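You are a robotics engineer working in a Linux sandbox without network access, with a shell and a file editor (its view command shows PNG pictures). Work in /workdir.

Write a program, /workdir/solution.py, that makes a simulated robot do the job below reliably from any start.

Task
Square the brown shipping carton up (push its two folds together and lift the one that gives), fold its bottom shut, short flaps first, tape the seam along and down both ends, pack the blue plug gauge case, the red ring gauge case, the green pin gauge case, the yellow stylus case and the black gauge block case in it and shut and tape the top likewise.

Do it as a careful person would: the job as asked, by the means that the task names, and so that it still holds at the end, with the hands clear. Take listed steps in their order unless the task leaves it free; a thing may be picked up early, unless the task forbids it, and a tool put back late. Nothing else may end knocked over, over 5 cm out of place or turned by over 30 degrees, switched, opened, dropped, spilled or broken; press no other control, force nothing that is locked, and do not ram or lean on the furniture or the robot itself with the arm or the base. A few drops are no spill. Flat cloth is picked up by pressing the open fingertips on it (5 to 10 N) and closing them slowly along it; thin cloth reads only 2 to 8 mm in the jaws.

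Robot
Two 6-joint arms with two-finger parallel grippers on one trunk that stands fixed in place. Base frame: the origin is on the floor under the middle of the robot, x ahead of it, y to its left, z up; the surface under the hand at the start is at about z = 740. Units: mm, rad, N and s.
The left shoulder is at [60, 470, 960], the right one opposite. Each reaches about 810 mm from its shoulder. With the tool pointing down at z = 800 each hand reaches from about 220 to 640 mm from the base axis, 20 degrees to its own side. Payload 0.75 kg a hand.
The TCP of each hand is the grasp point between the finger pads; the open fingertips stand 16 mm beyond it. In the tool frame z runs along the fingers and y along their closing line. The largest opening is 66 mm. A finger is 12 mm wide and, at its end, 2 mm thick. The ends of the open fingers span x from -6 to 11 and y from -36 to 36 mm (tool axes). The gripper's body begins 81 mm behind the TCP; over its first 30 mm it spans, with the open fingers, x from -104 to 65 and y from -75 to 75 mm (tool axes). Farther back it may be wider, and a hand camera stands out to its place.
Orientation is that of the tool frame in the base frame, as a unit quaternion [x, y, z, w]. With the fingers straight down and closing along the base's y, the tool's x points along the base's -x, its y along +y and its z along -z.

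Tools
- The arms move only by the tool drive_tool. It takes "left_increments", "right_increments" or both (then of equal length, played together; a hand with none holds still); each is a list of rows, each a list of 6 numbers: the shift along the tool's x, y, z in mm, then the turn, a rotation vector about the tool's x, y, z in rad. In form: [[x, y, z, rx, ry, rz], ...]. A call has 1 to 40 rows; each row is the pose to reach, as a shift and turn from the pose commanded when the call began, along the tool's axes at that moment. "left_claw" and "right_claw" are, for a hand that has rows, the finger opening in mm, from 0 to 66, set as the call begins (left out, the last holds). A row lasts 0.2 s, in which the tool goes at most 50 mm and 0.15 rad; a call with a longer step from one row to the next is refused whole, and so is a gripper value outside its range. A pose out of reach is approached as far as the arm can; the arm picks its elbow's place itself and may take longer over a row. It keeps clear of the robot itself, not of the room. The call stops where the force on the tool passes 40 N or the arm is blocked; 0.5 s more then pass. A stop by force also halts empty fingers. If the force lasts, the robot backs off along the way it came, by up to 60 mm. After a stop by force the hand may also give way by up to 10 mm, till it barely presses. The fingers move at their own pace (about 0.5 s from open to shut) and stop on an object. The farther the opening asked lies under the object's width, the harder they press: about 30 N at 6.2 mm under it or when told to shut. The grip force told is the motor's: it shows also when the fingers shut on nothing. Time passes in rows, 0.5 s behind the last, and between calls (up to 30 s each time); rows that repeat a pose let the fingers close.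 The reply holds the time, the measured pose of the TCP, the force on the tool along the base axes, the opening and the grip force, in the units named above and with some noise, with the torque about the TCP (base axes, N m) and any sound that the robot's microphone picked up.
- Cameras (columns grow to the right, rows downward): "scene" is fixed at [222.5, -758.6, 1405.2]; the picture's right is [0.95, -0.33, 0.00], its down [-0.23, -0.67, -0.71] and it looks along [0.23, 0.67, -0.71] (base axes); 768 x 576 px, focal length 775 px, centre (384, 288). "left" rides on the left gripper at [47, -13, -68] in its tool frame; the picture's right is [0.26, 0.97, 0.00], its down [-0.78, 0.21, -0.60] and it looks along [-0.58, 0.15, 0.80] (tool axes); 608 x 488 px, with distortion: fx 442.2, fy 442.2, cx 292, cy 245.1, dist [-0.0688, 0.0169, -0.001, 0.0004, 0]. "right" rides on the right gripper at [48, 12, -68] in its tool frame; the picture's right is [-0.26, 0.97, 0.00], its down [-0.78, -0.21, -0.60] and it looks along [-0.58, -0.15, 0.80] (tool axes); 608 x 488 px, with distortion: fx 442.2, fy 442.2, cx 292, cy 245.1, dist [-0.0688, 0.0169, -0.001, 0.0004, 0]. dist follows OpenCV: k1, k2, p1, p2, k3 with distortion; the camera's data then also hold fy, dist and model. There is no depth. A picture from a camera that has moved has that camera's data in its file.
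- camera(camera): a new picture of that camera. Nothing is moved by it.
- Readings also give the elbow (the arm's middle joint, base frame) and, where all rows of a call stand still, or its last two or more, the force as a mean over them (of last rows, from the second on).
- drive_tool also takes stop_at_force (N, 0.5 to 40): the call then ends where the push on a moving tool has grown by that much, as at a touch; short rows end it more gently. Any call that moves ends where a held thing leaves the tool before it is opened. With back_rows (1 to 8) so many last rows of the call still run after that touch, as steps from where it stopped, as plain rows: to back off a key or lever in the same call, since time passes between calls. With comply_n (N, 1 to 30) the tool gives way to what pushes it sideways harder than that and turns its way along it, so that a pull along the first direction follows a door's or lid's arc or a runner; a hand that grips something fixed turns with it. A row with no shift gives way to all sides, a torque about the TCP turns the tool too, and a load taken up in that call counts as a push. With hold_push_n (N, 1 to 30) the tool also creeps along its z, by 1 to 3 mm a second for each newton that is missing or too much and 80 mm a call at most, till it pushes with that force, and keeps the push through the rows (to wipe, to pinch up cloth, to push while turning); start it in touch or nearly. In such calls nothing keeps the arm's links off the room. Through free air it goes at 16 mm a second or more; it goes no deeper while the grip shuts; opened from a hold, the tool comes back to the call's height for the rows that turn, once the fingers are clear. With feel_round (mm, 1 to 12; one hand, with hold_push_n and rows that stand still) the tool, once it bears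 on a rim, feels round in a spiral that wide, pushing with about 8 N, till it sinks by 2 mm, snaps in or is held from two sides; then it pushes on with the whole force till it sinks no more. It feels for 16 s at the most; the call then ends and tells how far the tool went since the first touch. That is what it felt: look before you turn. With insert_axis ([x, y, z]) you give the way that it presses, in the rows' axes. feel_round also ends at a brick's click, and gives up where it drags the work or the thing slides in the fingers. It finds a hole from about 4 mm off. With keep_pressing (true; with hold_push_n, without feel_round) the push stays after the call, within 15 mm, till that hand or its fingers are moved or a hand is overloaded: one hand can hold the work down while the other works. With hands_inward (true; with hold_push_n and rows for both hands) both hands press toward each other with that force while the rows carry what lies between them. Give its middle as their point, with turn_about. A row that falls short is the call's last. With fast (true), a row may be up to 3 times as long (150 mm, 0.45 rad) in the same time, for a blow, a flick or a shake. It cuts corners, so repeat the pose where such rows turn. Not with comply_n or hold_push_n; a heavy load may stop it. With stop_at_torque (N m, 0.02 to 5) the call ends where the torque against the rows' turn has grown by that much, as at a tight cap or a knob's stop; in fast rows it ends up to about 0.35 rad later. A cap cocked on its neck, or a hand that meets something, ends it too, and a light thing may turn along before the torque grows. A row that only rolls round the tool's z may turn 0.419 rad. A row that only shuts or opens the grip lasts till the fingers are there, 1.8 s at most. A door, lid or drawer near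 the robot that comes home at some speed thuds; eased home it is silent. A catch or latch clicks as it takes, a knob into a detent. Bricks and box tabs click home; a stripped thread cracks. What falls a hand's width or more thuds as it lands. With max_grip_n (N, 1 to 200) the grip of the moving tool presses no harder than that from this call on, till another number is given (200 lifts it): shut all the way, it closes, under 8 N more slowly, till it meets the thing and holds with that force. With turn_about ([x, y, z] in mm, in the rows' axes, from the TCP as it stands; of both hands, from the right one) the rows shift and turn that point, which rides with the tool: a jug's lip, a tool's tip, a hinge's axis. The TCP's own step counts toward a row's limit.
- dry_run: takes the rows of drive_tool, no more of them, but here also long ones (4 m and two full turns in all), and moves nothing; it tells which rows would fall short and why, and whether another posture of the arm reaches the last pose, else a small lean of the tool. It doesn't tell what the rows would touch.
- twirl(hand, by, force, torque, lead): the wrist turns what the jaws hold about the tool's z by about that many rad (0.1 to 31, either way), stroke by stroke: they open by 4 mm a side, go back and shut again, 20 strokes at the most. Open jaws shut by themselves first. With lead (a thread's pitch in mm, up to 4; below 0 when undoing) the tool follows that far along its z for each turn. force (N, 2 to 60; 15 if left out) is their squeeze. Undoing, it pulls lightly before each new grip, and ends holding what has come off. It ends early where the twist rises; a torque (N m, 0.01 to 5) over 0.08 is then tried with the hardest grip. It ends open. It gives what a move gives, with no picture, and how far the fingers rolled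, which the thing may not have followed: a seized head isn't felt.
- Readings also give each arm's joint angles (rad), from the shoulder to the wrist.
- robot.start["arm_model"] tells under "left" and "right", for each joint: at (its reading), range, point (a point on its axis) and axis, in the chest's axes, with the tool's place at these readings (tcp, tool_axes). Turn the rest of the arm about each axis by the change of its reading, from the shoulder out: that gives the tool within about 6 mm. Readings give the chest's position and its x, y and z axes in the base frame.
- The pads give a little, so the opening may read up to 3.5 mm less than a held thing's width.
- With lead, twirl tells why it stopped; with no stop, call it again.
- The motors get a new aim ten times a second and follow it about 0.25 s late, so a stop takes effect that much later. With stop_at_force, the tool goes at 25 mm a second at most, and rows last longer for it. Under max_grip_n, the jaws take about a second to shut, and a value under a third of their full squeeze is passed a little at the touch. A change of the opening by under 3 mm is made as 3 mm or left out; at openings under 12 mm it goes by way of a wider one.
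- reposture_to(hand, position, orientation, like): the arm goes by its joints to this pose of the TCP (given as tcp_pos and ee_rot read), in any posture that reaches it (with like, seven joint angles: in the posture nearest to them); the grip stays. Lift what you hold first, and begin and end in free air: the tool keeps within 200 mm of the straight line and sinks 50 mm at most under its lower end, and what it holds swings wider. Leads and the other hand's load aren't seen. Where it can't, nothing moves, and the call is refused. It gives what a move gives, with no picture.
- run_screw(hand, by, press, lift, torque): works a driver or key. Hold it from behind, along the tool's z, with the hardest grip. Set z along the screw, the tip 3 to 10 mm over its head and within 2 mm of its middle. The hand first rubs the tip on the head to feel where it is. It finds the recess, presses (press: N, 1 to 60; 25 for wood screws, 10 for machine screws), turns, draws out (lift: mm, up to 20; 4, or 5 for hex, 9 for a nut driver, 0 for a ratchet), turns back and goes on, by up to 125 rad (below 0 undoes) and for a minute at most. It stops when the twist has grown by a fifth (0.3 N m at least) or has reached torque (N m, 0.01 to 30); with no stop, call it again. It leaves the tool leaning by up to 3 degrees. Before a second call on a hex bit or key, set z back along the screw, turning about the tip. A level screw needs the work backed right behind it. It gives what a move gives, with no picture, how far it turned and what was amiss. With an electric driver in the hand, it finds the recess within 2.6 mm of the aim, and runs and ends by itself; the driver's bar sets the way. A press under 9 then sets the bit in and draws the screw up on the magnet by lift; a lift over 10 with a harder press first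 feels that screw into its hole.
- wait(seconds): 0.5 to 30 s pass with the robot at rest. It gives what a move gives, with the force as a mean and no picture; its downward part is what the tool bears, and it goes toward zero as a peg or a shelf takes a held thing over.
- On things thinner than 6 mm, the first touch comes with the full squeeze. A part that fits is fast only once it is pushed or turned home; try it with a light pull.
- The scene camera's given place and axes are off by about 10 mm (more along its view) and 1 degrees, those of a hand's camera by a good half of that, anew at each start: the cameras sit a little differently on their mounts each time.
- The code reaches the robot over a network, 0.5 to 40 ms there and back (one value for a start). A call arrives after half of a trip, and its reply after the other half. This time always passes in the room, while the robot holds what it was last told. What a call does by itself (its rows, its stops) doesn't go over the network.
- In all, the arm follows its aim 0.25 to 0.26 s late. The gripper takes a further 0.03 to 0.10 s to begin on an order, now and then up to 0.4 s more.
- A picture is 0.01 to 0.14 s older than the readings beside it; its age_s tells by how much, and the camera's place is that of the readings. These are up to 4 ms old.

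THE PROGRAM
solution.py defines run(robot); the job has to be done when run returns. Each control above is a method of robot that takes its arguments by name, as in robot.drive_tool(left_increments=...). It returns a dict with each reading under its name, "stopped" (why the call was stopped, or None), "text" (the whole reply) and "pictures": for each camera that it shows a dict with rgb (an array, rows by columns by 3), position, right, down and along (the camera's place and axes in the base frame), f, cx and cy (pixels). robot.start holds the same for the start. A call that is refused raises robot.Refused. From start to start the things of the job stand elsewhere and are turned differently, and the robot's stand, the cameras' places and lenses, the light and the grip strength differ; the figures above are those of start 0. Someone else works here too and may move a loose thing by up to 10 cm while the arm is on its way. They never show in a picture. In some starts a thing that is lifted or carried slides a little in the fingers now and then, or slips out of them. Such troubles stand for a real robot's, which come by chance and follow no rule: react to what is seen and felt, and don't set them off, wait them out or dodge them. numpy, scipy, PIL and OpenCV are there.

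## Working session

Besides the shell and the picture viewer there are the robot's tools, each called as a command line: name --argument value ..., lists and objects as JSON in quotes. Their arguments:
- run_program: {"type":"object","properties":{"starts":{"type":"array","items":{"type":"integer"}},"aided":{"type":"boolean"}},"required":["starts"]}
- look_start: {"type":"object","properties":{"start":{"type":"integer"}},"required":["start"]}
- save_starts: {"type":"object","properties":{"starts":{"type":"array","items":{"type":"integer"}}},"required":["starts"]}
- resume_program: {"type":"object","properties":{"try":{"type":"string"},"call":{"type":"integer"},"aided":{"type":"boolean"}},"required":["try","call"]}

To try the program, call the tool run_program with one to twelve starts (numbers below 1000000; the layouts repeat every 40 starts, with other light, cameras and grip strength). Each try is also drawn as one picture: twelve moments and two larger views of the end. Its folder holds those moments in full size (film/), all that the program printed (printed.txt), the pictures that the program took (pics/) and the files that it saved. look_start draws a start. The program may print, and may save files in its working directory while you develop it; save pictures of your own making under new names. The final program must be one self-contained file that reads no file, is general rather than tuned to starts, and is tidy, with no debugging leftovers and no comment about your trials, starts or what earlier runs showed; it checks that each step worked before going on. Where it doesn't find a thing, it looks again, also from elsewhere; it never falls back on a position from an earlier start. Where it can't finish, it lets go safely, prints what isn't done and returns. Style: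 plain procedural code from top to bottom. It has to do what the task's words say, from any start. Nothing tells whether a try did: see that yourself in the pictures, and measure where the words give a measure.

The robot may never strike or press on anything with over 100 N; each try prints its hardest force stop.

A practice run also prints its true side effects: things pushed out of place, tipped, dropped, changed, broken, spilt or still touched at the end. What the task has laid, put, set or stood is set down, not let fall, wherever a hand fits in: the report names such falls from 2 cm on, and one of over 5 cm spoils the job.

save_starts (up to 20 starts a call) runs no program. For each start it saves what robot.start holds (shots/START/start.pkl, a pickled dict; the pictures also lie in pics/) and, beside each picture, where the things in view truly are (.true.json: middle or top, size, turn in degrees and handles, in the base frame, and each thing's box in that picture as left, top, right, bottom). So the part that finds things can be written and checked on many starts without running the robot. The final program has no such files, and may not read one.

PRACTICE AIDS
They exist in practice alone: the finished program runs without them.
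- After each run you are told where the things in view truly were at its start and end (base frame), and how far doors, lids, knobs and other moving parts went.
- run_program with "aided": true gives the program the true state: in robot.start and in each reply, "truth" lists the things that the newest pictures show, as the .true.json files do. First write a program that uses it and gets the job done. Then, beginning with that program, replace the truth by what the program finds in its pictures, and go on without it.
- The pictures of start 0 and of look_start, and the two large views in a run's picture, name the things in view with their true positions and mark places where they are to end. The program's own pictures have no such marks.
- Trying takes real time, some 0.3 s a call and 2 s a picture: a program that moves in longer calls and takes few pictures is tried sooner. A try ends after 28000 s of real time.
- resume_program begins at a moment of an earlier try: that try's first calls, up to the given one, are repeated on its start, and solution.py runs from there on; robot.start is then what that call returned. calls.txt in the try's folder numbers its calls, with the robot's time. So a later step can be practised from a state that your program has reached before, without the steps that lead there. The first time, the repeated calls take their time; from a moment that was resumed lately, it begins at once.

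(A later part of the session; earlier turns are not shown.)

```bash
cd /workdir; cat dev/job.py
```

```text
from contextlib import suppress
from ways import *

SURVEY = dict(
    left=[[0.35, 0.69, 0.98, 0.8, 1.66, 0.04], [1.1, 0.25, 1.19, -0.12, 2.04, 0.49], [1.44, 0.6, 0.72, -0.91, 1.5, -2.25],
          [1.33, -0.04, 1.96, -1.12, 0.54, -1.79], [1.17, -0.68, 2.44, -0.67, 1.08, -1.02], [0.17, 0.15, 1.26, 0.65, 2.0, 0.51],
          [0.15, 0.2, 1.23, 0.78, 1.63, 1.15], [0.31, 0.08, 1.61, 0.51, 1.16, 2.48], [-0.45, -0.98, 2.71, 1.25, 1.34, 1.1]],
    right=[[0.4, 0.09, 1.61, 0.08, 1.06, -2.13], [0.79, -0.21, 1.59, -0.27, 1.96, -0.93], [1.53, 0.69, 1.09, -1.16, 1.61, -1.51],
           [1.3, -0.43, 2.8, -2.13, 0.66, -0.73], [0.94, -0.94, 2.33, -0.4, 1.19, 2.71], [0.35, -0.01, 1.38, 0.59, 1.97, 0.4],
           [0.71, 0.58, 0.98, 0.09, 1.72, 2.26], [-0.3, -0.32, 1.77, 0.38, 1.8, 0.53], [-0.79, -0.08, 1.55, 0.67, 1.77, 1.46],
           [-1.2, -0.33, 2.62, 0.98, 1.5, 0.4], [-0.82, 0.1, 1.58, 0.51, 1.96, -0.17]])


def park(*hands):
    for hand in hands:
        if length(S[hand]['q'], SURVEY[hand][-1]) > 1:
            travel(hand, fk(hand, SURVEY[hand][-1]))


def approach(ways, opening, **options):
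    """Takes each hand to the first pose of its way, then all of them together along the rest."""
    for hand, way in ways.items():
        travel(hand, way[0], opening)
    move(**{hand: way[1:] for hand, way in ways.items()}, **options)


def viewpoint(hand, subject, target, distance, height, others, rolls=range(0, 360, 40)):
    """A free pose nearby from which a hand's camera sees a thing from about this height (degrees), and not from the side of the others."""
    mind_other(hand)
    place, axes = S[hand]['lens']
    options = []
    for around in range(0, 360, 24):
        for up in (height - 12, height, height + 12):
            back = rot(Z, rad(around)) @ [cos(up), 0, sin(up)]
            alike = sum(max(back @ unit(eye - target) - 0.6, 0) for eye in others)
            hidden = max(25 - distances(target + np.outer(range(50, distance, 12), back), ('table', 'tray', subject)).min(), 0)
            for roll in rolls:
                R = frame(-back, np.cross(back, Z)) @ rot(Z, rad(roll)) @ rot([-1, -0.5, 0], 0.11) @ axes.T
                pose = target + distance * back - R @ place, R
                options.append((length(S[hand]['q'], ik(hand, *pose)) / 60 + abs(up - height) / 4 + 60 * alike + 2 * hidden, pose))
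    pose = choose(options, lambda pose: (margin(hand, *pose), pose[0][0] - 110, np.linalg.norm((pose[0] - SHOULDER[hand])[:2]) - 170,
                                         gaps(hand, ik(hand, *pose), 66).min() - 20), 20)
    check(pose, f'the {hand} hand finds no place to look from')
    return pose


def look(hands, subject, target, distance, height, views=()):
    """Adds to these views a new one by each of these hands."""
    eyes = [v['eye'] for v in views]
    for hand in hands:
        p, R = viewpoint(hand, subject, target, distance, height, eyes)
        travel(hand, (p, R), 66, hold=1)
        eyes.append(p + R @ S[hand]['lens'][0])
    return list(views) + [snap(hand) for hand in hands]


def locate(hands=HANDS):
    """Looks where the carton is, what it rests on and how its walls and flaps stand."""
    (rests, known), views = S['guesses'][0], []
    middle = np.r_[known[:2], TABLE + 20 + 60 * np.sin(known[3]) + 50 * (rests == 'flaps')]
    for _ in range(3):
        for _ in range(2 // len(hands)):
            views = look(hands, 'carton', middle, 420, 50 if rests == 'side' else 42, views)
        fits = []
        for shift in [0 * X] + [rot(Z, a) @ X * 75 for a in range(6)]:
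            for age, (S['rests on'], guess) in enumerate(S['guesses']):
                shut = guess[4:] > 1.5
                spread = np.r_[40, 40, 0.25, 0.01 if shut.any() or S['rests on'] == 'bottom' else 0.5 if S['rests on'] == 'side' else 0.1,
                               np.where(shut, 0.003, 0.1)]
                fits += [(*fit(views, 'brown', carton_shape, guess + np.r_[shift, np.zeros(5)], spread, reach)[::-1], S['rests on'], age)
                         for reach in (6, 25)]
            agrees, x, S['rests on'], _ = max(fits, key=lambda f: f[0] + 0.08 * (f[3] == 0 and f[2] == rests != 'side'))
            dbg_carton(x, agrees)
            if agrees > 0.78 - 0.03 * len(views):
                S['guesses'] = []
                note_carton(on_seam(views, x) if x[4] > 1.5 and S['rests on'] != 'side' else x)
                return S['carton']
    S['rests on'] = rests
    raise Trouble('the carton is not to be seen')


def round_carton(last):
    """Places at which to look for a lost thing, from its last place on, each with the hand that looks there."""
    carton = S['carton']
    spots = [S['tray'][:2], *(carton[:2] + [[0, 0], [0, 150], [0, -150], [115, 0], [-115, 0], [0, -330]] @ sides(carton)[:, :2])]
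    return [(spot, ['left' if spot[1] > carton[1] + 60 else 'right']) for spot in [last] + sorted(spots, key=lambda spot: np.linalg.norm(spot - last))]


def locate_gun():
    """Looks where the gun lies, and fetches it if it is not ready to hand. If someone has moved it, its new place is its own."""
    for _ in range(5):
        views, centre, x = [], S['gun place'][:2] - 50 * sides(S['gun place'])[0][:2], None
        while x is None and len(views) < 2 and 'lost' not in S:
            views = look(['right'], 'gun', np.r_[centre, TABLE + 40], 330 + 90 * len(views), 70, views)
            x = find(views, 'gun', gun_shape, TABLE + 50, centre - 220, centre + 220, range(-45, 46, 5))
            dbg('gun', x if x is None else np.r_[x[:2] - (rot(Z, x[2]) @ [35, 9, 0])[:2], np.degrees(x[2])], np.array(S['dbg']) * 100, truly('red tape'))
        if x is not None:
            if S['gun seen'] and np.linalg.norm(x - S['gun place']) > 35:
                S['gun home'] = x
            S['gun seen'] = True
            note_gun(x)
            dbg('gun room', min(room(gun_lifting(x, [0, 60]), 54, ('table', 'gun', 'clutter'))))
            if min(room(gun_lifting(x, [0, 60]), 54, ('table', 'gun', 'clutter'))) > -15:
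                return x
        fetch_gun(*seek_gun())
    raise Trouble('the tape gun does not come to lie ready')


def seek_gun():
    """Origin and axes of the gun, wherever it has fallen."""
    for spot, hands in round_carton(S.get('lost', S['things']['gun'][0][0][:2] if 'gun' in S['things'] else S['gun place'][:2])):
        points = grid(spot - 350, spot + 350, 4, TABLE + 45)
        red = points[overview(look(hands, 'gun', np.r_[spot, TABLE + 45], 460, 72), 'gun', points) > 0.5]
        red = red[np.linalg.norm(red[:, :2] - S['cases']['red'][:2], axis=1) > 70]
        if len(red) < 25:
            continue
        nearest = red[np.linalg.norm(red[:, :2] - spot, axis=1).argmin()]
        target, views, last = red[np.linalg.norm(red - nearest, axis=1) < 200].mean(axis=0), [], np.zeros(12)
        for _ in range(7):
            views = look(hands, 'gun', target, 400, 60, views)
            origin, axes, agrees = find_fallen_gun(views, target)
            dbg_gun(origin, axes, agrees)
            if agrees < 0.5:
                continue
            target, found = origin + axes @ [-50, -15, 0], np.r_[origin, 60 * axes.ravel()]
            wrap_gun(origin, axes)
            if len(views) > 3 and np.linalg.norm(found - last) < 20:
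                S.pop('lost', None)
                return origin, axes
            last = found
    raise Trouble('the tape gun is not to be seen')


def survey():
    """look over the table"""
    S['things'].update(table=[(np.array([500, 0, TABLE]), np.eye(3), np.array([900, 1500, 100]))],
                       leaflet=[(np.array([608, -170, 884]), rot(Y, rad(37)), np.array([5, 600, 180]))])
    for hand in HANDS:
        restart(hand)
    park(*HANDS)
    views = []
    for hand in HANDS:
        for q in SURVEY[hand]:
            travel(hand, fk(hand, q + np.random.default_rng(len(views) + S['tries']).uniform(-0.08, 0.08, 6) * bool(S['tries'])), 66, hold=1)
            views.append(snap(hand))
        learn_camera(hand, views)
    calibrate(views)
    for hand in HANDS:
        restart(hand)
    points = grid((60, -600), (600, 300), 3, TABLE)
    S['edge'] = np.percentile(points[np.argmax(overview(views, 'white', points) > 0.6, axis=0), 0, 0], 25)
    S['rests on'] = 'side'
    flat = find(views, 'brown', flat_shape, TABLE + 8, (0, -700), (800, 300), range(-60, 61, 5))
    dbg('edge', S['edge'], 'flat', flat, np.array(S['dbg']) * 100)
    check(flat is not None, 'the flat carton is not to be seen')
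    gun = find(views, 'gun', gun_shape, TABLE + 50, (0, -900), (800, flat[1]), range(-180, 180, 6))
    dbg('gun', gun, np.array(S['dbg']) * 100)
    check(gun is not None, 'the tape gun is not to be seen')
    points = grid((S['edge'], flat[1]), (800, 500), 3, TABLE + 12)
    tray = search(overview(views, 'grey', points), points, tray_shape, rad(range(-90, 90, 3)))[0]
    note_tray(fit(views, 'grey', tray_shape, tray, np.array([15, 15, 0.2]))[0])
    S.update({'gun home': gun, 'gun seen': True, 'taped': False, 'gun': (26, 248, 0), 'guesses': [], 'cases': {}, 'lies': {c: lyings(c)[0] for c in CASES}})
    for colour, (tint, size) in S['lies'].items():
        x = find(views, tint, case_shape(tint, size), TABLE + 4 + size[2], tray - 260, tray + 260)
        dbg(colour, x, np.array(S['dbg']) * 100, truly(colour))
        check(x is not None, f'the {colour} case is not to be seen')
        note_case(colour, x)
    note_room(min(S['edge'] + 360, flat[0] - 80 * np.sin(flat[2]) + 165), gun[1] - 150)
    note_carton(np.r_[flat, rad(2), np.zeros(4)])
    note_gun(gun)


def grip_gun(back):
    """Takes the lying gun by its handle, so many mm behind the roll."""
    x = locate_gun()
    above, near, grip = gun_lifting(x, [60, 25, 0], back)['right']
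    travel('right', above, 66, hold=1)
    seen, agrees = fit([snap('right')], 'gun', gun_shape, x, np.array([15, 15, 0.15]), slack=6)
    dbg('again', seen - x, agrees)
    check(agrees > 0.5 and np.linalg.norm(seen - x) < 8, 'the tape gun has been moved')
    S['gun seen'] = False
    move(right=[near, grip], speed=10, right_claw=54)
    settle('right')
    move(right=[grip], right_claw=0, hold=4)
    check(17 < width('right') < 28, 'the handle is not between the fingers')
    return x


def release_gun(x):
    carry('right')
    p, R = goal('right')
    move(right=[(p, R)], right_claw=50, hold=3)
    move(right=[(p - 50 * R[:, 2], R), (p - 50 * R[:, 2] + 40 * Z, R)])
    note_gun(x)


def draw_gun(to):
    """Draws the lying gun to another place by its handle."""
    for _ in range(3):
        grip_gun(90)
        move(**gun_lifting(to, [1], 90), speed=8, turn=0.04, hold=1)
        release_gun(to)
        off = locate_gun() - to
        if np.linalg.norm(off[:2]) < 12 and abs(off[2]) < 0.15:
            return
    raise Trouble('the tape gun does not slide')


def gun_rest():
    """A place beside the gun's own, clear of the work, and the lean with which the hand can lay the gun down there."""
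    places = [(abs(x[0] - S['gun home'][0]) / 10 + (30 - follow) / 6, (x, follow))
              for x in S['gun home'] - 45 * Y + np.outer(range(-75, 76, 15), X) for follow in (30, 24, 18, 12)]
    place = choose(places, lambda place: room(gun_laying(*place), 22, ('carton', 'table', 'gun', 'clutter')), 10, 3 * S['tries'])
    check(place, 'there is no room to lay the tape gun down')
    dbg('lay', place[0][:2] - S['gun home'][:2], place[1], min(room(gun_laying(*place), 22, ('carton', 'table', 'gun', 'clutter'))))
    return place


def gun_aside():
    """draw the tape gun aside"""
    draw_gun(gun_rest()[0])


def gun_back():
    """put the tape gun back"""
    def rooms(x):
        yield from room(gun_lifting(x, [0, 90], 90), 50, ('table', 'gun', 'clutter'))
        yield distances(gun_shape(x)[-1][::4], ('table', 'gun', 'stand', 'clutter')).min() - 25

    x = locate_gun()
    to = choose([(np.hypot(dx, dy) / 6, S['gun home'] + [dx, dy, 0]) for dx in (-15, 0, 15) for dy in range(0, -41, -10)], rooms, 8, 4 * S['tries'])
    check(to is not None, 'there is no room for the tape gun in its place')
    if np.linalg.norm((x - to)[:2]) > 12 or abs(x[2] - to[2]) > 0.15:
        draw_gun(to)


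def stroke(hand, x, to, spots):
    """Of these spots on the flat carton, and of the leans of a hand, the way that leaves most room for sliding it; or None."""
    pairs = [[np.r_[y[:2], TABLE + 9] + spot @ sides(y) for y in (x, to)] for spot in spots]
    inward = (SHOULDER[hand] - pairs[0][0]) * [1, 1, 0]
    options = [(tilt / 3 + abs(turn) / 90 + 2 * i, sliding(*pair, lean(inward, tilt, rot(Z, rad(turn)) @ inward))) for i, pair in enumerate(pairs)
               for tilt in (0, 7, 14, 22, 30, 38) for turn in (-90, 90, 0, -45, 45, -135, 135) if tilt < 15 or abs(turn) == 90]
    return choose(options, lambda way: room({hand: way}, 0))


def slide(**ways):
    """Presses the shut fingertips down on the flat carton and draws it along."""
    check(all(ways.values()), 'there is no room for sliding')
    approach({hand: way[:2] for hand, way in ways.items()}, 0, speed=15)
    for part, speed in ((slice(2, 3), 5), (slice(3, 4), 8), (slice(4, 6), 15)):
        move(**{hand: way[part] for hand, way in ways.items()}, speed=speed, hold=1)


def lay_out():
    """Slides the flat carton to where both hands have room at its folds. Returns its figures and the lean of the left hand."""
    for slack in range(0, 16, 3):
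        x = locate()
        options = [(np.hypot(dx, dy) / 40 + 6 * bool(dx or dy or turn) + back / 8 + turn / 4, (x + np.r_[dx, dy, rad(turn), np.zeros(5)], back))
                   for dx in range(-150, 61, 15) for dy in range(-80, 61, 10) for turn in (0, 12, 24) for back in (0, 8, 16)]
        plan = choose(options, lambda option: flat_rooms(x, *option), 10, slack)
        if x[3] > 0.5:
            return x, plan[1] if plan else 0
        if not plan:
            continue
        to = plan[0]
        dbg('plan', ints(to[:2] - x[:2]), np.degrees(to[2] - x[2]), plan[1], round(min(flat_rooms(x, *plan))))
        if np.all(to == x):
            return plan
        left = to[2] != x[2] and stroke('left', x, to, [(-100, 165), (-50, 170), (0, 175)])
        if left:
            slide(left=left, right=stroke('right', x, to, [(40, -120)]))
        else:
            to = to if to[2] == x[2] else np.r_[min(to[0], x[0] - 30), x[1:]]
            slide(right=stroke('right', x, to, [(0, 0)]))
        note_carton(to)
    raise Trouble('the carton does not come to lie where there is room to square it')


def square():
    """square the carton up"""
    x, back = lay_out()
    first, u = max(np.degrees(x[3]), 2), sides(x)[1]
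    if first > 76:
        return
    above, down = (squaring(x, back, [first], 10, up) for up in (45, 0))
    for hand, opening in zip(HANDS, (0, 66)):
        travel(hand, above[hand][0], opening)
    move(**down, speed=10, hold=1)
    for angle in (25, 55, 90):
        note_carton(np.r_[x[:2] + 80 * (cos(first) - cos(angle)) * u[:2], x[2], rad(angle), x[4:]])
< truncated lines 291-494 >
...egrees(np.arcsin(np.clip(axes[:, 0] @ way[-1][1][:, 0], -0.6, 0.6))), length, 0)
    move(right=way[2:], speed=8, turn=0.06)
    travel('right', beside(), speed=15, turn=0.05)
    for tilt in (-20, 63):
        carry_gun(tilt, length, 0)
        move(right=[beside()], speed=15, turn=0.05, hold=2)
    carry_gun(25, length, 0)
    lay_gun(on_edge=width('right') > 26)


def tape_up():
    """tape the seam"""
    if not S['tries'] or not S['taped']:
        S['taped'] = False
        take_gun()
        hang_gun(59)
        if min(S['carton'][[4, 6]]) < 1.5 or S['tries'] > 2:
            strip(False)
            hang_gun(26)
        strip(True)
        S['taped'] = True
        lay_gun()
    locate_gun()
    x = locate()
    u = sides(x)[1]
    for hand, o in zip(HANDS, (u, -u)):
        shunned = [dict(eye=top_of(x) + 400 * rot(Z, a) @ o + 250 * Z) for a in (1.4, 2.4, -2.4, -1.4)]
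        tint = tape_tint(look([hand], 'carton', top_of(x) + 60 * o, 330, 42, shunned)[-1], x, o)
        dbg('tint', 100 * tint)
        S['taped'] = tint > 0.05
        check(S['taped'], f'there is no tape down the {hand} end')


def quarter_turn(second):
    """Gives the carton the first or the second quarter turn; it rolls about a point 39.4 mm from its middle toward the open flaps."""
    x, to = S['carton'], best_place(upright_rooms if second else lying_rooms)
    x = x + np.r_[39.4 * second * sides(x)[0], np.zeros(5)]
    approach(rolling(x, to, second, [0, 0], off=14), 40)
    move(**rolling(x, to, second, [0], off=2), speed=6)
    move(**rolling(x, to, second, [0], squeeze=8), speed=6, hold=2)
    if second:
        note_carton(np.r_[to, x[3], np.zeros(4)], 'bottom')
    else:
        note_carton(np.r_[to - 39.4 * sides(to)[0], x[3:]], 'side')
    move(**rolling(x, to, second, range(0, 91, 15), 10, 8), speed=15)
    move(**rolling(x, to, second, [90], -1, 8), speed=6)
    move(**rolling(x, to, second, [90], off=14), speed=8)
    move(**rolling(x, to, second, [90], 70, off=20))
    locate()


def turn_over():
    """turn the carton over"""
    if S['rests on'] == 'flaps':
        quarter_turn(False)
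    if S['rests on'] == 'side':
        quarter_turn(True)
    check(S['rests on'] == 'bottom', 'the carton does not stand on its bottom')


def spread():
    """bend the long top flaps outward"""
    x = S['carton']
    approach({hand: spreading(x, [0], 18, 50)[hand] + spreading(x, [0], 18)[hand] for hand in HANDS}, 0, speed=15)
    move(**spreading(x, [0, 12, 24, 36]), speed=6, hold=8)
    move(**spreading(x, [5]), speed=10)
    move(**spreading(x, [0], 10, 70), left_claw=14, right_claw=14)
    note_carton(np.r_[x[:4], rad([-14, 0, -14, 0])])
    locate()


def drag(to):
    """Draws the open carton to another place by its right flap."""
    x = S['carton']
    approach(dict(right=dragging(x, [80, 0])), 45, speed=15)
    move(right=[goal('right')], right_claw=0, hold=4)
    move(right=dragging(to, [0]), speed=8, turn=0.04, hold=1)
    move(right=[goal('right')], right_claw=30, hold=3)
    move(right=dragging(to, [80]))
    note_carton(np.r_[to[:3], x[3:]])
    locate()


def make_room():
    """draw the carton aside"""
    x = S['carton']

    def rooms(to):
        yield from standing_rooms(to, 84)
        for colour in CASES:
            yield from room(packing(to, colour, 1 - 2 * (colour == 'green'), [0, 200]), 40)
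        wrap_carton(to)
        yield 20 if best_grip('right', 'blue', S['cases']['blue']) else min(handover_rooms('blue', handover('blue')))

    to = choose([(2 * bool(dx or dy) + np.hypot(2 * dx, dy) / 50, x + np.r_[dx, dy, np.zeros(6)]) for dx in (0, 30, 60, -30) for dy in range(0, -181, -30)],
                rooms, 8, 3 * S['tries'])
    wrap_carton(x)
    check(to is not None, 'there is no room for packing')
    dbg('aside', (to - x)[:2])
    if np.any(to != x):
        drag(to)


def bring_back():
    """Draws the open carton to where both hands have room to shut it."""
    height = HEIGHTS[S['rests on']]
    to = best_place(closing_rooms, height)
    for _ in range(3):
        if np.linalg.norm((S['carton'][:3] - to) * [1, 1, 150]) < 20 and min(closing_rooms(S['carton'], height)) > min(8, *closing_rooms(to, height)) - 8:
            return
        drag(to)


def spot_case(colour, tint, view):
    """Where a picture seems to show a case, or None; and whether that is inside the carton."""
    points, carton = grid((S['edge'], S['gun place'][1]), (750, 600), 2.5, TABLE + 25), S['carton']
    free = distances(points.reshape(-1, 3), ('table', 'tray', 'carton', colour)).min(axis=1).reshape(points.shape[:2]) > 10
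    for size in (size for other, size in lyings(colour) if other == tint):
        x, score = search(overview([view], tint, points) * free, points, case_shape(tint, size), rad(range(-90, 90, 15)))
        inside = np.all(np.abs(sides(carton)[:, :2] @ (x[:2] - carton[:2])) < [80, 115])
        dbg('spot', tint, x, score, inside, truly(colour))
        if score > 0.3 + 0.25 * inside * (tint == 'black'):
            return x, inside
    return None, False


def measure_case(hands, colour, guess):
    """Looks from nearby whether a case is at about this place, and notes how it lies."""
    target = np.r_[guess[:2], TABLE + 20]
    views = look(hands, colour, target, 280, 60, look(hands, colour, target, 280, 60))
    fits = [(*fit(views, lies[0], case_shape(*lies, floor(guess)), guess + [0, 0, turn], np.array([20, 20, 0.4]), slack=4), lies)
            for lies in lyings(colour) for turn in rad([0, 45, 90, 135])]
    agrees, x, lies = max(((agrees + 0.1 * (lies == lyings(colour)[0]), x, lies) for x, agrees, lies in fits), key=lambda f: f[0])
    dbg('case', x * [1, 1, 57.3], agrees, lies, truly(colour))
    if agrees > 0.68:
        S['lies'][colour] = lies
        note_case(colour, x)
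    return agrees > 0.68


def locate_case(colour):
    """Looks for a case where it was last, then all round the carton, and makes out how it lies. Tells whether it is outside the carton."""
    spots, wide = round_carton(S.pop('lost', S['cases'][colour][:2])), {}
    for tint in dict(lyings(colour)):
        for i, (spot, hands) in enumerate(spots):
            wide[i] = wide.get(i) or look(hands, colour, np.r_[spot, TABLE + 30], 380, 75)
            guess, inside = spot_case(colour, tint, *wide[i])
            if inside:
                S['things'].pop(colour, None)
                return False
            if guess is not None and measure_case(hands, colour, guess):
                return True
    raise Trouble(f'the {colour} case is not to be seen')


def grip_rooms(hand, colour, x, turn, pitch):
    return room({hand: gripping(colour, x, turn, pitch, [0, 50])}, 66, ('table', colour))


def best_grip(hand, colour, x):
    """The turn and lean in which a hand has most room at a case, or None."""
    long, wide, _ = size_of(colour)
    turns = (0, 180, 90, 270) if long == wide or hand == 'left' and long < 55 else (0, 180)
    pitches = range(-40, 41, 10) if hand == 'left' else range(-20, 21, 10)
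    return choose([(abs(pitch) / 5 + abs(skew) / 3 + turn % 180 / 45, (turn + skew, pitch)) for turn in turns for pitch in pitches
                   for skew in (0, -10, 10, -20, 20)], lambda grip: grip_rooms(hand, colour, x, *grip), 10)


def handover_rooms(colour, plan):
    if not plan:
        yield -1
        return
    grip, x, pitch = plan
    foot = outline(x, *size_of(colour)[:2] / 2)
    yield foot[:, 0].min() - S['edge'] - 5
    yield distances(foot, ('table', colour)).min()
    yield from grip_rooms('left', colour, x, 90 * round(grip[0] / 90), pitch)
    yield max(min(10, *grip_rooms('right', colour, x, turn, pitch)) - pitch / 8 for turn in (0, 180) for pitch in (0, 20))


def handover(colour):
    """How the left hand takes a case, and where and in which lean it sets it down for the right one; or None."""
    grip, wall = best_grip('left', colour, S['cases'][colour]), S['carton'][1] + 119
    return grip and choose([(np.hypot(x - 330, y - 100) / 60 + abs(more) / 8, (grip, np.array([x, wall + y, rad(yaw)]), grip[1] + more))
                            for x in range(260, 441, 20) for y in range(70, 171, 20) for yaw in range(0, 360, 30) for more in (0, -15, 15)],
                           lambda plan: handover_rooms(colour, plan), 8)


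def take_case(hand, colour, grip):
    x, (tint, size) = S['cases'][colour], S['lies'][colour]
    park(HANDS[hand == 'left'])
    travel(hand, gripping(colour, x, *grip, [50])[0], 66, hold=1)
    seen, agrees = fit([snap(hand)], tint, case_shape(tint, size, floor(x)), x, np.array([15, 15, 0.25]), slack=7)
    dbg('again', colour, (seen - x) * [1, 1, 57], agrees, truly(colour))
    check(agrees > 0.55 and np.linalg.norm(seen - x) < 12, f'the {colour} case has been moved')
    move(**{hand: gripping(colour, seen, *grip, [25, 0])}, speed=8)
    settle(hand)
    move(**{hand: [goal(hand)], hand + '_claw': 0}, hold=4)
    check(-7 < width(hand) - size[1 - round(grip[0] / 90) % 2] < 12, f'the {colour} case is not between the fingers')
    S['things'].pop(colour, None)
    carry(hand, load=(1.5, PIVOT), held=[[size[0] * a, 0, grip_height(colour) - 3, 30] for a in (-0.25, 0.25)],
          undo=lambda: put_case(hand, gripping(colour, seen, *grip, [70, 60, 12, 0]), 66))
    move(**{hand: gripping(colour, seen, *grip, [70])}, speed=12)


def put_case(hand, way, opening):
    held = width(hand)
    travel(hand, way[0], speed=30, turn=0.12)
    move(**{hand: way[1:-1]}, speed=14)
    move(**{hand: way[-1:]}, speed=5, hold=1)
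    check(width(hand) > held - 8, 'the case has slipped out of the fingers')
    check(miss(hand)[2] < 18, 'the case does not go down')
    carry(hand)
    move(**{hand: [goal(hand)], hand + '_claw': opening}, hold=4)
    move(**{hand: way[-2:0:-1]}, speed=16, hold=1)


def relay(colour, grip, x, pitch):
    """Has the left hand set a case down where the right one can take it."""
    dbg('relay', colour, grip, x * [1, 1, 57.3], pitch, min(handover_rooms(colour, (grip, x, pitch))))
    take_case('left', colour, grip)
    put_case('left', gripping(colour, x, 90 * round(grip[0] / 90), pitch, [70, 60, 12, -2]), 66)
    note_case(colour, x)


def nudge(name, x, half, top, worth):
    """Draws a thing by its top to where a hand has room to take it, and returns the shift; worth rates a shift."""
    def way(hand, shift):
        options = [(tilt / 8, sliding(top, top + shift, lean(toward, tilt, rot(Z, rad(turn)) @ toward))) for tilt in (0, 15, 30, 42, 52)
                   for toward in (shift, (SHOULDER[hand] - top) * [1, 1, 0]) for turn in (-90, 90, 0, 180)]
        return choose(options, lambda way: room({hand: way[1:4]}, 0, ('table', name)), 8)

    def rooms(option):
        hand, shift = option
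        foot = outline(x + shift, *half)
        yield max(foot[:, 0].min() - S['edge'] - 10, shift[0] / 4)
        yield distances(foot, ('table', 'tray', 'stand', name)).min() / 5
        yield from sliding_rooms(x, x + shift, *half, ('table', name))
        yield 10 if way(hand, shift) else -1
        yield worth(shift)

    plan = choose([(far / 30, (hand, rot(Z, a) @ X * far)) for hand in HANDS for far in (25, 50, 80, 120) for a in rad(range(0, 360, 30))], rooms, 10)
    check(plan, 'no hand has room to draw it aside')
    dbg('nudge', *plan)
    park(HANDS[plan[0] == 'left'])
    slide(**{plan[0]: way(*plan)})
    return plan[1]


def nudge_case(colour):
    x, size = S['cases'][colour], size_of(colour)
    note_case(colour, x + nudge(colour, x, size[:2] / 2, np.r_[x[:2], floor(x) + size[2] + 2],
                                lambda shift: 10 if any(best_grip(hand, colour, x + shift) for hand in HANDS) else -1))
    check(locate_case(colour), f'the {colour} case is not where it was drawn to')


def pack(colour):
    """pack the {} case"""
    if S['tries'] and not locate_case(colour):
        return
    for _ in range(4):
        grip = best_grip('right', colour, S['cases'][colour])
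        if grip:
            break
        plan = handover(colour)
        if plan:
            relay(colour, *plan)
        else:
            nudge_case(colour)
    check(grip, f'the right hand has no room at the {colour} case')
    way = choose([(-facing * berth(colour)[1], packing(S['carton'], colour, facing, [200, 70, 20, 0])) for facing in (1, -1)],
                 lambda way: room(way, 40, ('carton', 'table')), 20)
    check(way, 'the right hand has no room over the carton')
    take_case('right', colour, grip)
    put_case('right', way['right'], min(width('right') + 19, 66))
    view = snap('right')
    move(right=way['right'][:1], speed=16)
    share = overview([view], 'plain' if colour == 'black' else colour, packed_top(S['carton'], colour)).mean()
    dbg('packed', colour, share)
    check(share > 0.4, f'the {colour} case is not in the carton')


def finish():
    """take the hands clear"""
    park(*HANDS)


def draw_back(hand):
    """Takes a hand away from what it touches; fingers that carry nothing are opened a little first."""
    restart(hand)
    if S[hand]['undo'] and width(hand) < 15:
        S['lost'] = pose(hand)[0][:2]
    if not S[hand]['undo'] or width(hand) < 15:
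        carry(hand)
        move(**{hand: [goal(hand)], hand + '_claw': min(max(width(hand), 0) + 12, 66)}, hold=2)
    mind_other(hand)
    (p, R), first = goal(hand), np.minimum(gaps(hand, S[hand]['q'], width(hand)), 10)
    way = choose([(-(back + up) / 10, [(p - back * R[:, 2], R), (p - back * R[:, 2] + up * Z, R)]) for back in (0, 25, 50) for up in (0, 40, 80, 150)],
                 lambda way: [min(margin(hand, *pose) + 3, (gaps(hand, ik(hand, *pose), width(hand)) - first).min() + 10) for pose in way], 5)
    move(**{hand: way or [(p, R)]}, speed=12)


def set_down(hand):
    if S[hand]['undo']:
        S[hand]['undo']()


def recover():
    """After a step went wrong: frees the hands, sets down what they hold, and looks how the carton is."""
    for action in (draw_back, set_down, park):
        for hand in HANDS[::-1]:
            with suppress(Exception):
                action(hand)
    if 'carton' in S:
        with suppress(Exception):
            locate()


def attempt(step, *arguments):
    for S['tries'] in range(5):
        try:
            if len(S.get('guesses', [])) > 1:
                locate()
            step(*arguments)
            return True
        except Exception as trouble:
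            print(f'Trouble while trying to {step.__doc__.format(*arguments)}: {trouble}')
            recover()
    return False


STEPS = [(survey,), (gun_aside,), (square,), (stand_up,), (fold,), (tape_up,), (turn_over,), (spread,), (make_room,),
         *[(pack, colour) for colour in CASES], (fold,), (tape_up,), (gun_back,), (finish,)]


def run(robot):
    begin(robot)
    for done, step in enumerate(STEPS):
        if not attempt(*step):
            print('Not done: ' + '; '.join(step.__doc__.format(*arguments) for step, *arguments in STEPS[done:]))
            return
    print('The carton is packed and taped.')
```

```bash
cd /workdir; sed -n 288,497p dev/job.py
```

```text
    move(**down, speed=10, hold=1)
    for angle in (25, 55, 90):
        note_carton(np.r_[x[:2] + 80 * (cos(first) - cos(angle)) * u[:2], x[2], rad(angle), x[4:]])
    move(**squaring(x, back, [first]), speed=4, hold=2)
    stages = [first] + [angle for angle in (22, 45, 65, 76) if angle >= first]
    for a, b in zip(stages, stages[1:]):
        move(**squaring(x, back, np.linspace(a, b, 6)), speed=7)
        check(np.linalg.norm(miss('right')) < 20, 'the folds do not give')
    p, R = goal('left')
    move(left=[(p + 12 * u + 3 * Z, R), (p + 25 * u + 50 * Z, R), (p + 110 * u + 200 * Z, R)], speed=12, left_claw=14)
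    move(right=squaring(x, back, range(78, 139, 6))['right'], speed=10)
    call('wait', seconds=25)
    move(right=squaring(x, back, range(135, 74, -10), off=0.1)['right'], speed=12)
    p, R = goal('right')
    move(right=[(p - 20 * u + 60 * Z, R)])
    check(abs(np.degrees(locate()[3]) - 90) < 9, 'the carton is not square')


def best_place(rooms, *arguments):
    """The place and turn for the carton, near the middle between the arms, that leaves most room."""
    options = [(np.hypot(dx, dy) / 30 + abs(turn) / 4, np.array([385 + dx, dy - 165, rad(turn)]))
               for dx in range(-45, 76, 15) for dy in range(-90, 91, 15) for turn in (-8, 0, 8)]
    place = choose(options, lambda x: rooms(x, *arguments), 12, 3 * S['tries'])
    check(place is not None, 'there is no room for the carton')
    dbg('place', np.r_[place[:2], np.degrees(place[2])], min(rooms(place, *arguments)))
    return place


def stand_up():
    """stand the carton up"""
    if S['rests on'] == 'flaps':
        return
    x, best = S['carton'], best_place(closing_rooms, HEIGHTS['flaps'])
    clear = np.r_[max(x[0], 350 + 115 * abs(np.sin(x[2]))), x[1:3]]
    # Dragged far to the right by a long flap, the carton would fold up again; the rest of the way it is drawn by a short one.
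    to = choose([(max(x[1] - y - 40, 0) / 5 + abs(y - best[1]) / 50, np.r_[best[0], y, best[2]]) for y in np.linspace(best[1], x[1], 9)],
                lambda to: [*standing_rooms(to, 84), *room(tipping(clear, to, [30, 60, 90]))], 8, 20)
    check(to is not None, 'there is no room to stand the carton up')
    dbg('stand at', to[:2], clear[0] - x[0])
    approach(dict(right=tipping(x, to, [0], 80)['right'] + tipping(x, to, [0])['right']), 60, speed=15)
    move(right=[goal('right')], right_claw=0, hold=4)
    note_carton(np.r_[to, np.pi / 2, np.zeros(4)], 'flaps')
    move(**tipping(clear, to, range(0, 91, 5)), speed=10, turn=0.07)
    move(right=[goal('right')], right_claw=30, hold=3)
    move(**tipping(x, to, [90], 80))
    locate()
    check(S['rests on'] == 'flaps', 'the carton does not stand')


def miss(hand):
    """How far a hand's tip is from where it is meant to be."""
    (p, R), (g, G) = pose(hand), goal(hand)
    return p - g + (R - G) @ S[hand]['tip']


def fold_short():
    x, height = S['carton'], HEIGHTS[S['rests on']]
    approach(short_folding(x, height, [-5, 0], off=22), 66)
    note_carton(np.r_[x[:3], rad(88), x[4], np.pi / 2, x[6], np.pi / 2])
    move(**short_folding(x, height, [*range(0, 150, 12), 154]), speed=10)
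    check(all(np.linalg.norm(miss(hand)) < 18 for hand in HANDS), 'a short flap does not go down')
    call('wait', seconds=25)
    move(**short_folding(x, height, [130, 110, 85, 60]), speed=12)
    move(**short_folding(x, height, [15], radius=115))
    check(min(locate()[[5, 7]]) > 1.5, 'the short flaps do not stay down')


def fold_long():
    x, height = S['carton'], HEIGHTS[S['rests on']]
    first = min(np.degrees(x[[4, 6]].min()), 0)
    approach(long_folding(x, height, [first - 5, first], off=22), 0)
    for near, far in ((0, 50), (50, 0), (54, 54)):
        note_carton(np.r_[x[:4], rad([near, 90, far, 90])])
    move(**long_folding(x, height, np.linspace(first, 91, 12), press=6), speed=10, hold=1)
    check(all(miss(hand)[2] < 12 for hand in HANDS), 'a long flap does not go down')
    call('wait', seconds=20)
    move(**long_folding(x, height, [80, 60, 40]), speed=10)
    move(**long_folding(x, height, [20], radius=110, off=20))
    check(min(locate()[[4, 6]]) > rad(38), 'the long flaps do not stay down')


def fold():
    """fold the flaps in"""
    if max(locate()[4:]) < 1:
        bring_back()
    if max(S['carton'][[4, 6]]) < rad(38):
        fold_short()
    fold_long()


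def carry_gun(swing, length, side):
    S['gun'], axes = (swing, length, side), held_axes(swing, 0)
    carry('right', PIVOT + axes @ [length, -33, side], (4, PIVOT + axes @ [112, 12, 0]),
          [[*(PIVOT + axes @ [along, left, 0]), r] for along, left, r in ((60, 0, 25), (147, 26, 62), (225, -20, 45))], lay_gun)


def beside(turn=0, slant=5):
    """The pose in which the gun waits to the right of the carton, away from the table's edge."""
    place = top_of(S['carton']) - 270 * sides(S['carton'])[1] - 15 * Z
    return gun_pose(np.maximum(place, [min(S['edge'] + 220, 450), -1000, 0]), rot(Z, rad(turn)) @ -Y, slant, 0)


def measure_gun():
    """Looks with the left hand at how the gun hangs in the right."""
    p, R, _ = beside(70)
    middle = p + R @ PIVOT - 110 * Z
    for height in (20, 38, 10):
        shunned = [middle + rot(Z, rad(a)) @ X for a in (10, 125, 135, 210, 290)]
        travel('left', viewpoint('left', 'gun', middle, 380, height, shunned, range(140, 221, 20)), 66)
        p, R = goal('left')
        views, back = [], p + R @ S['left']['lens'][0] - middle
        for turn in np.clip(np.degrees(np.arctan2(back[1], back[0])), 55, 76) + [-38, 38]:
            move(right=[beside(turn)], speed=15, turn=0.07, hold=2)
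            view, (p, R) = snap('left'), pose('right')
            views.append(dict(view, eye=(view['eye'] - p) @ R, axes=R.T @ view['axes']))
        x, agrees = max((fit(views, 'scarlet', held_shape, np.array([swing, 248, -2, 0, 0.]), np.array([10, 10, 2, 5, 4])) for swing in (10, 26, 42)),
                        key=lambda f: f[1])
        dbg('held', x, agrees, back, true_gun())
        if agrees > 0.55:
            return x[:3]
    raise Trouble('the tape gun is not to be seen in the hand')


def take_gun():
    x = grip_gun(132)
    S['things'].pop('gun', None)
    carry('right', load=(2, PIVOT), undo=lay_gun)
    move(**gun_lifting(x, [30, 60, 120, 180, 290]), speed=8)


def hang_gun(tilt):
    """Tilts the hand till the gun hangs at the right angle to it."""
    for _ in range(4):
        carry_gun(tilt, 248, 0)
        move(right=[beside()], speed=15, turn=0.05, hold=2)
        carry_gun(26, 248, 0)
        carry_gun(*measure_gun())
        swing = S['gun'][0]
        if 21 < swing < 32:
            return
        tilt = max(tilt, 50) + 26 - swing if swing < 26 else min(tilt, swing - 30) - 4
    raise Trouble('the tape gun does not hang right')


def listen(way, speed):
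    S['heard'] = ''
    move(**way, speed=speed, turn=0.05)
    return S['heard']


def strip(whole):
    """Lays a strip of tape from the left end, or from the middle, along the seam and down the right end."""
    x, height = locate(hands=['left']), HEIGHTS[S['rests on']]
    approach(holding(x, height, whole, [30, 12, 0] if whole else [70, 40, 0]), 0 if whole else 66, speed=8, hold=2)
    check(miss('left')[2] < 10, 'the flaps do not shut')
    start, seam, end, cut, away = taping(x, height, whole)
    note_carton(np.r_[x[:4], rad([90] * 4)])
    move(right=away['right'][-1:] + start['right'], speed=15, turn=0.05)
    on_top, on_end, at_cut = listen(seam, 6), listen(end, 5), listen(cut, 15)
    move(right=away['right'] + [beside()], speed=15, turn=0.05)
    move(**holding(x, height, whole, [50]), speed=10)
    dbg('heard', on_top, '|', on_end, '|', at_cut)
    check(on_top.count('rip') > (8 if whole else 2) and 'rip' in on_end and 'snap' not in on_top, 'the tape does not stick all along')
    check('snap' in on_end + at_cut, 'the tape is not cut')


def lay_gun(on_edge=False):
    travel('right', beside(), speed=15, turn=0.05)
    x, follow = gun_rest()
    way = gun_laying(x, follow)['right']
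    move(right=way[:2], speed=15, turn=0.05)
    carry('right', load=(2, PIVOT), undo=lambda: release_gun(x))
    move(right=way[2:-2] + gun_toppling(x) if on_edge else way[2:], speed=10, turn=0.06)
    release_gun(x)


def best_fetch(origin, axes):
    """Of the ways to take the gun by its handle, across its narrow sides or across its broad ones, one that leaves room; or None."""
    def rooms(grip):
        way = gun_fetching(origin, axes, *grip)
        yield from room(dict(right=way), 48, ('gun',))
        yield 100 * (0.9 - np.abs(np.diff([ik('right', *pose[:2]) for pose in way], axis=0)).max())

    return choose([(side / 15 + abs(skew) / 4 + (back - 132) / 10 + 4 * (1 + (rot(line, rad(swing)) @ axes[:, 0])[2]), (side + skew, swing, back))
                   for side in (0, 90) for skew in (0, -12, 12, -24, 24) for line in [rot(axes[:, 0], rad(side + skew)) @ axes[:, 1]]
                   for swing in range(-105, 106, 15) for back in (132, 155) if abs(line[2]) < 0.9], rooms, 12)


def fetch_gun(origin, axes):
    """Takes up the gun, however it lies, and lays it down ready; or draws it to where there is more room."""
    S['gun seen'], grip = False, best_fetch(origin, axes)
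    dbg('fetch', grip)
    park('left')
    if not grip:
        x = np.r_[(origin - axes @ [35, 9, 0])[:2], np.arctan2(axes[1, 0], axes[0, 0])]
        top = origin + Z * (53 * np.hypot(*axes[2, :2]) + 29 * abs(axes[2, 2]))
        shift = nudge('gun', x, (150, 55), top, lambda shift: 10 if best_fetch(origin + shift, axes) else shift @ unit(S['gun home'] - x) / 40)
        wrap_gun(origin + shift, axes)
        S['lost'] = (origin + shift)[:2]
        return
    way, length = gun_fetching(origin, axes, *grip), grip[2] + 116
    approach(dict(right=way[:2]), 48, speed=10)
    settle('right')
    move(right=[goal('right')], right_claw=0, hold=4)
    check(17 < width('right') < 38, 'the handle is not between the fingers')
    S['things'].pop('gun')
    carry_gun(np.degrees(np.arcsin(np.clip(axes[:, 0] @ way[-1][1][:, 0], -0.6, 0.6))), length, 0)
    move(right=way[2:], speed=8, turn=0.06)
    travel('right', beside(), speed=15, turn=0.05)
    for tilt in (-20, 63):
```

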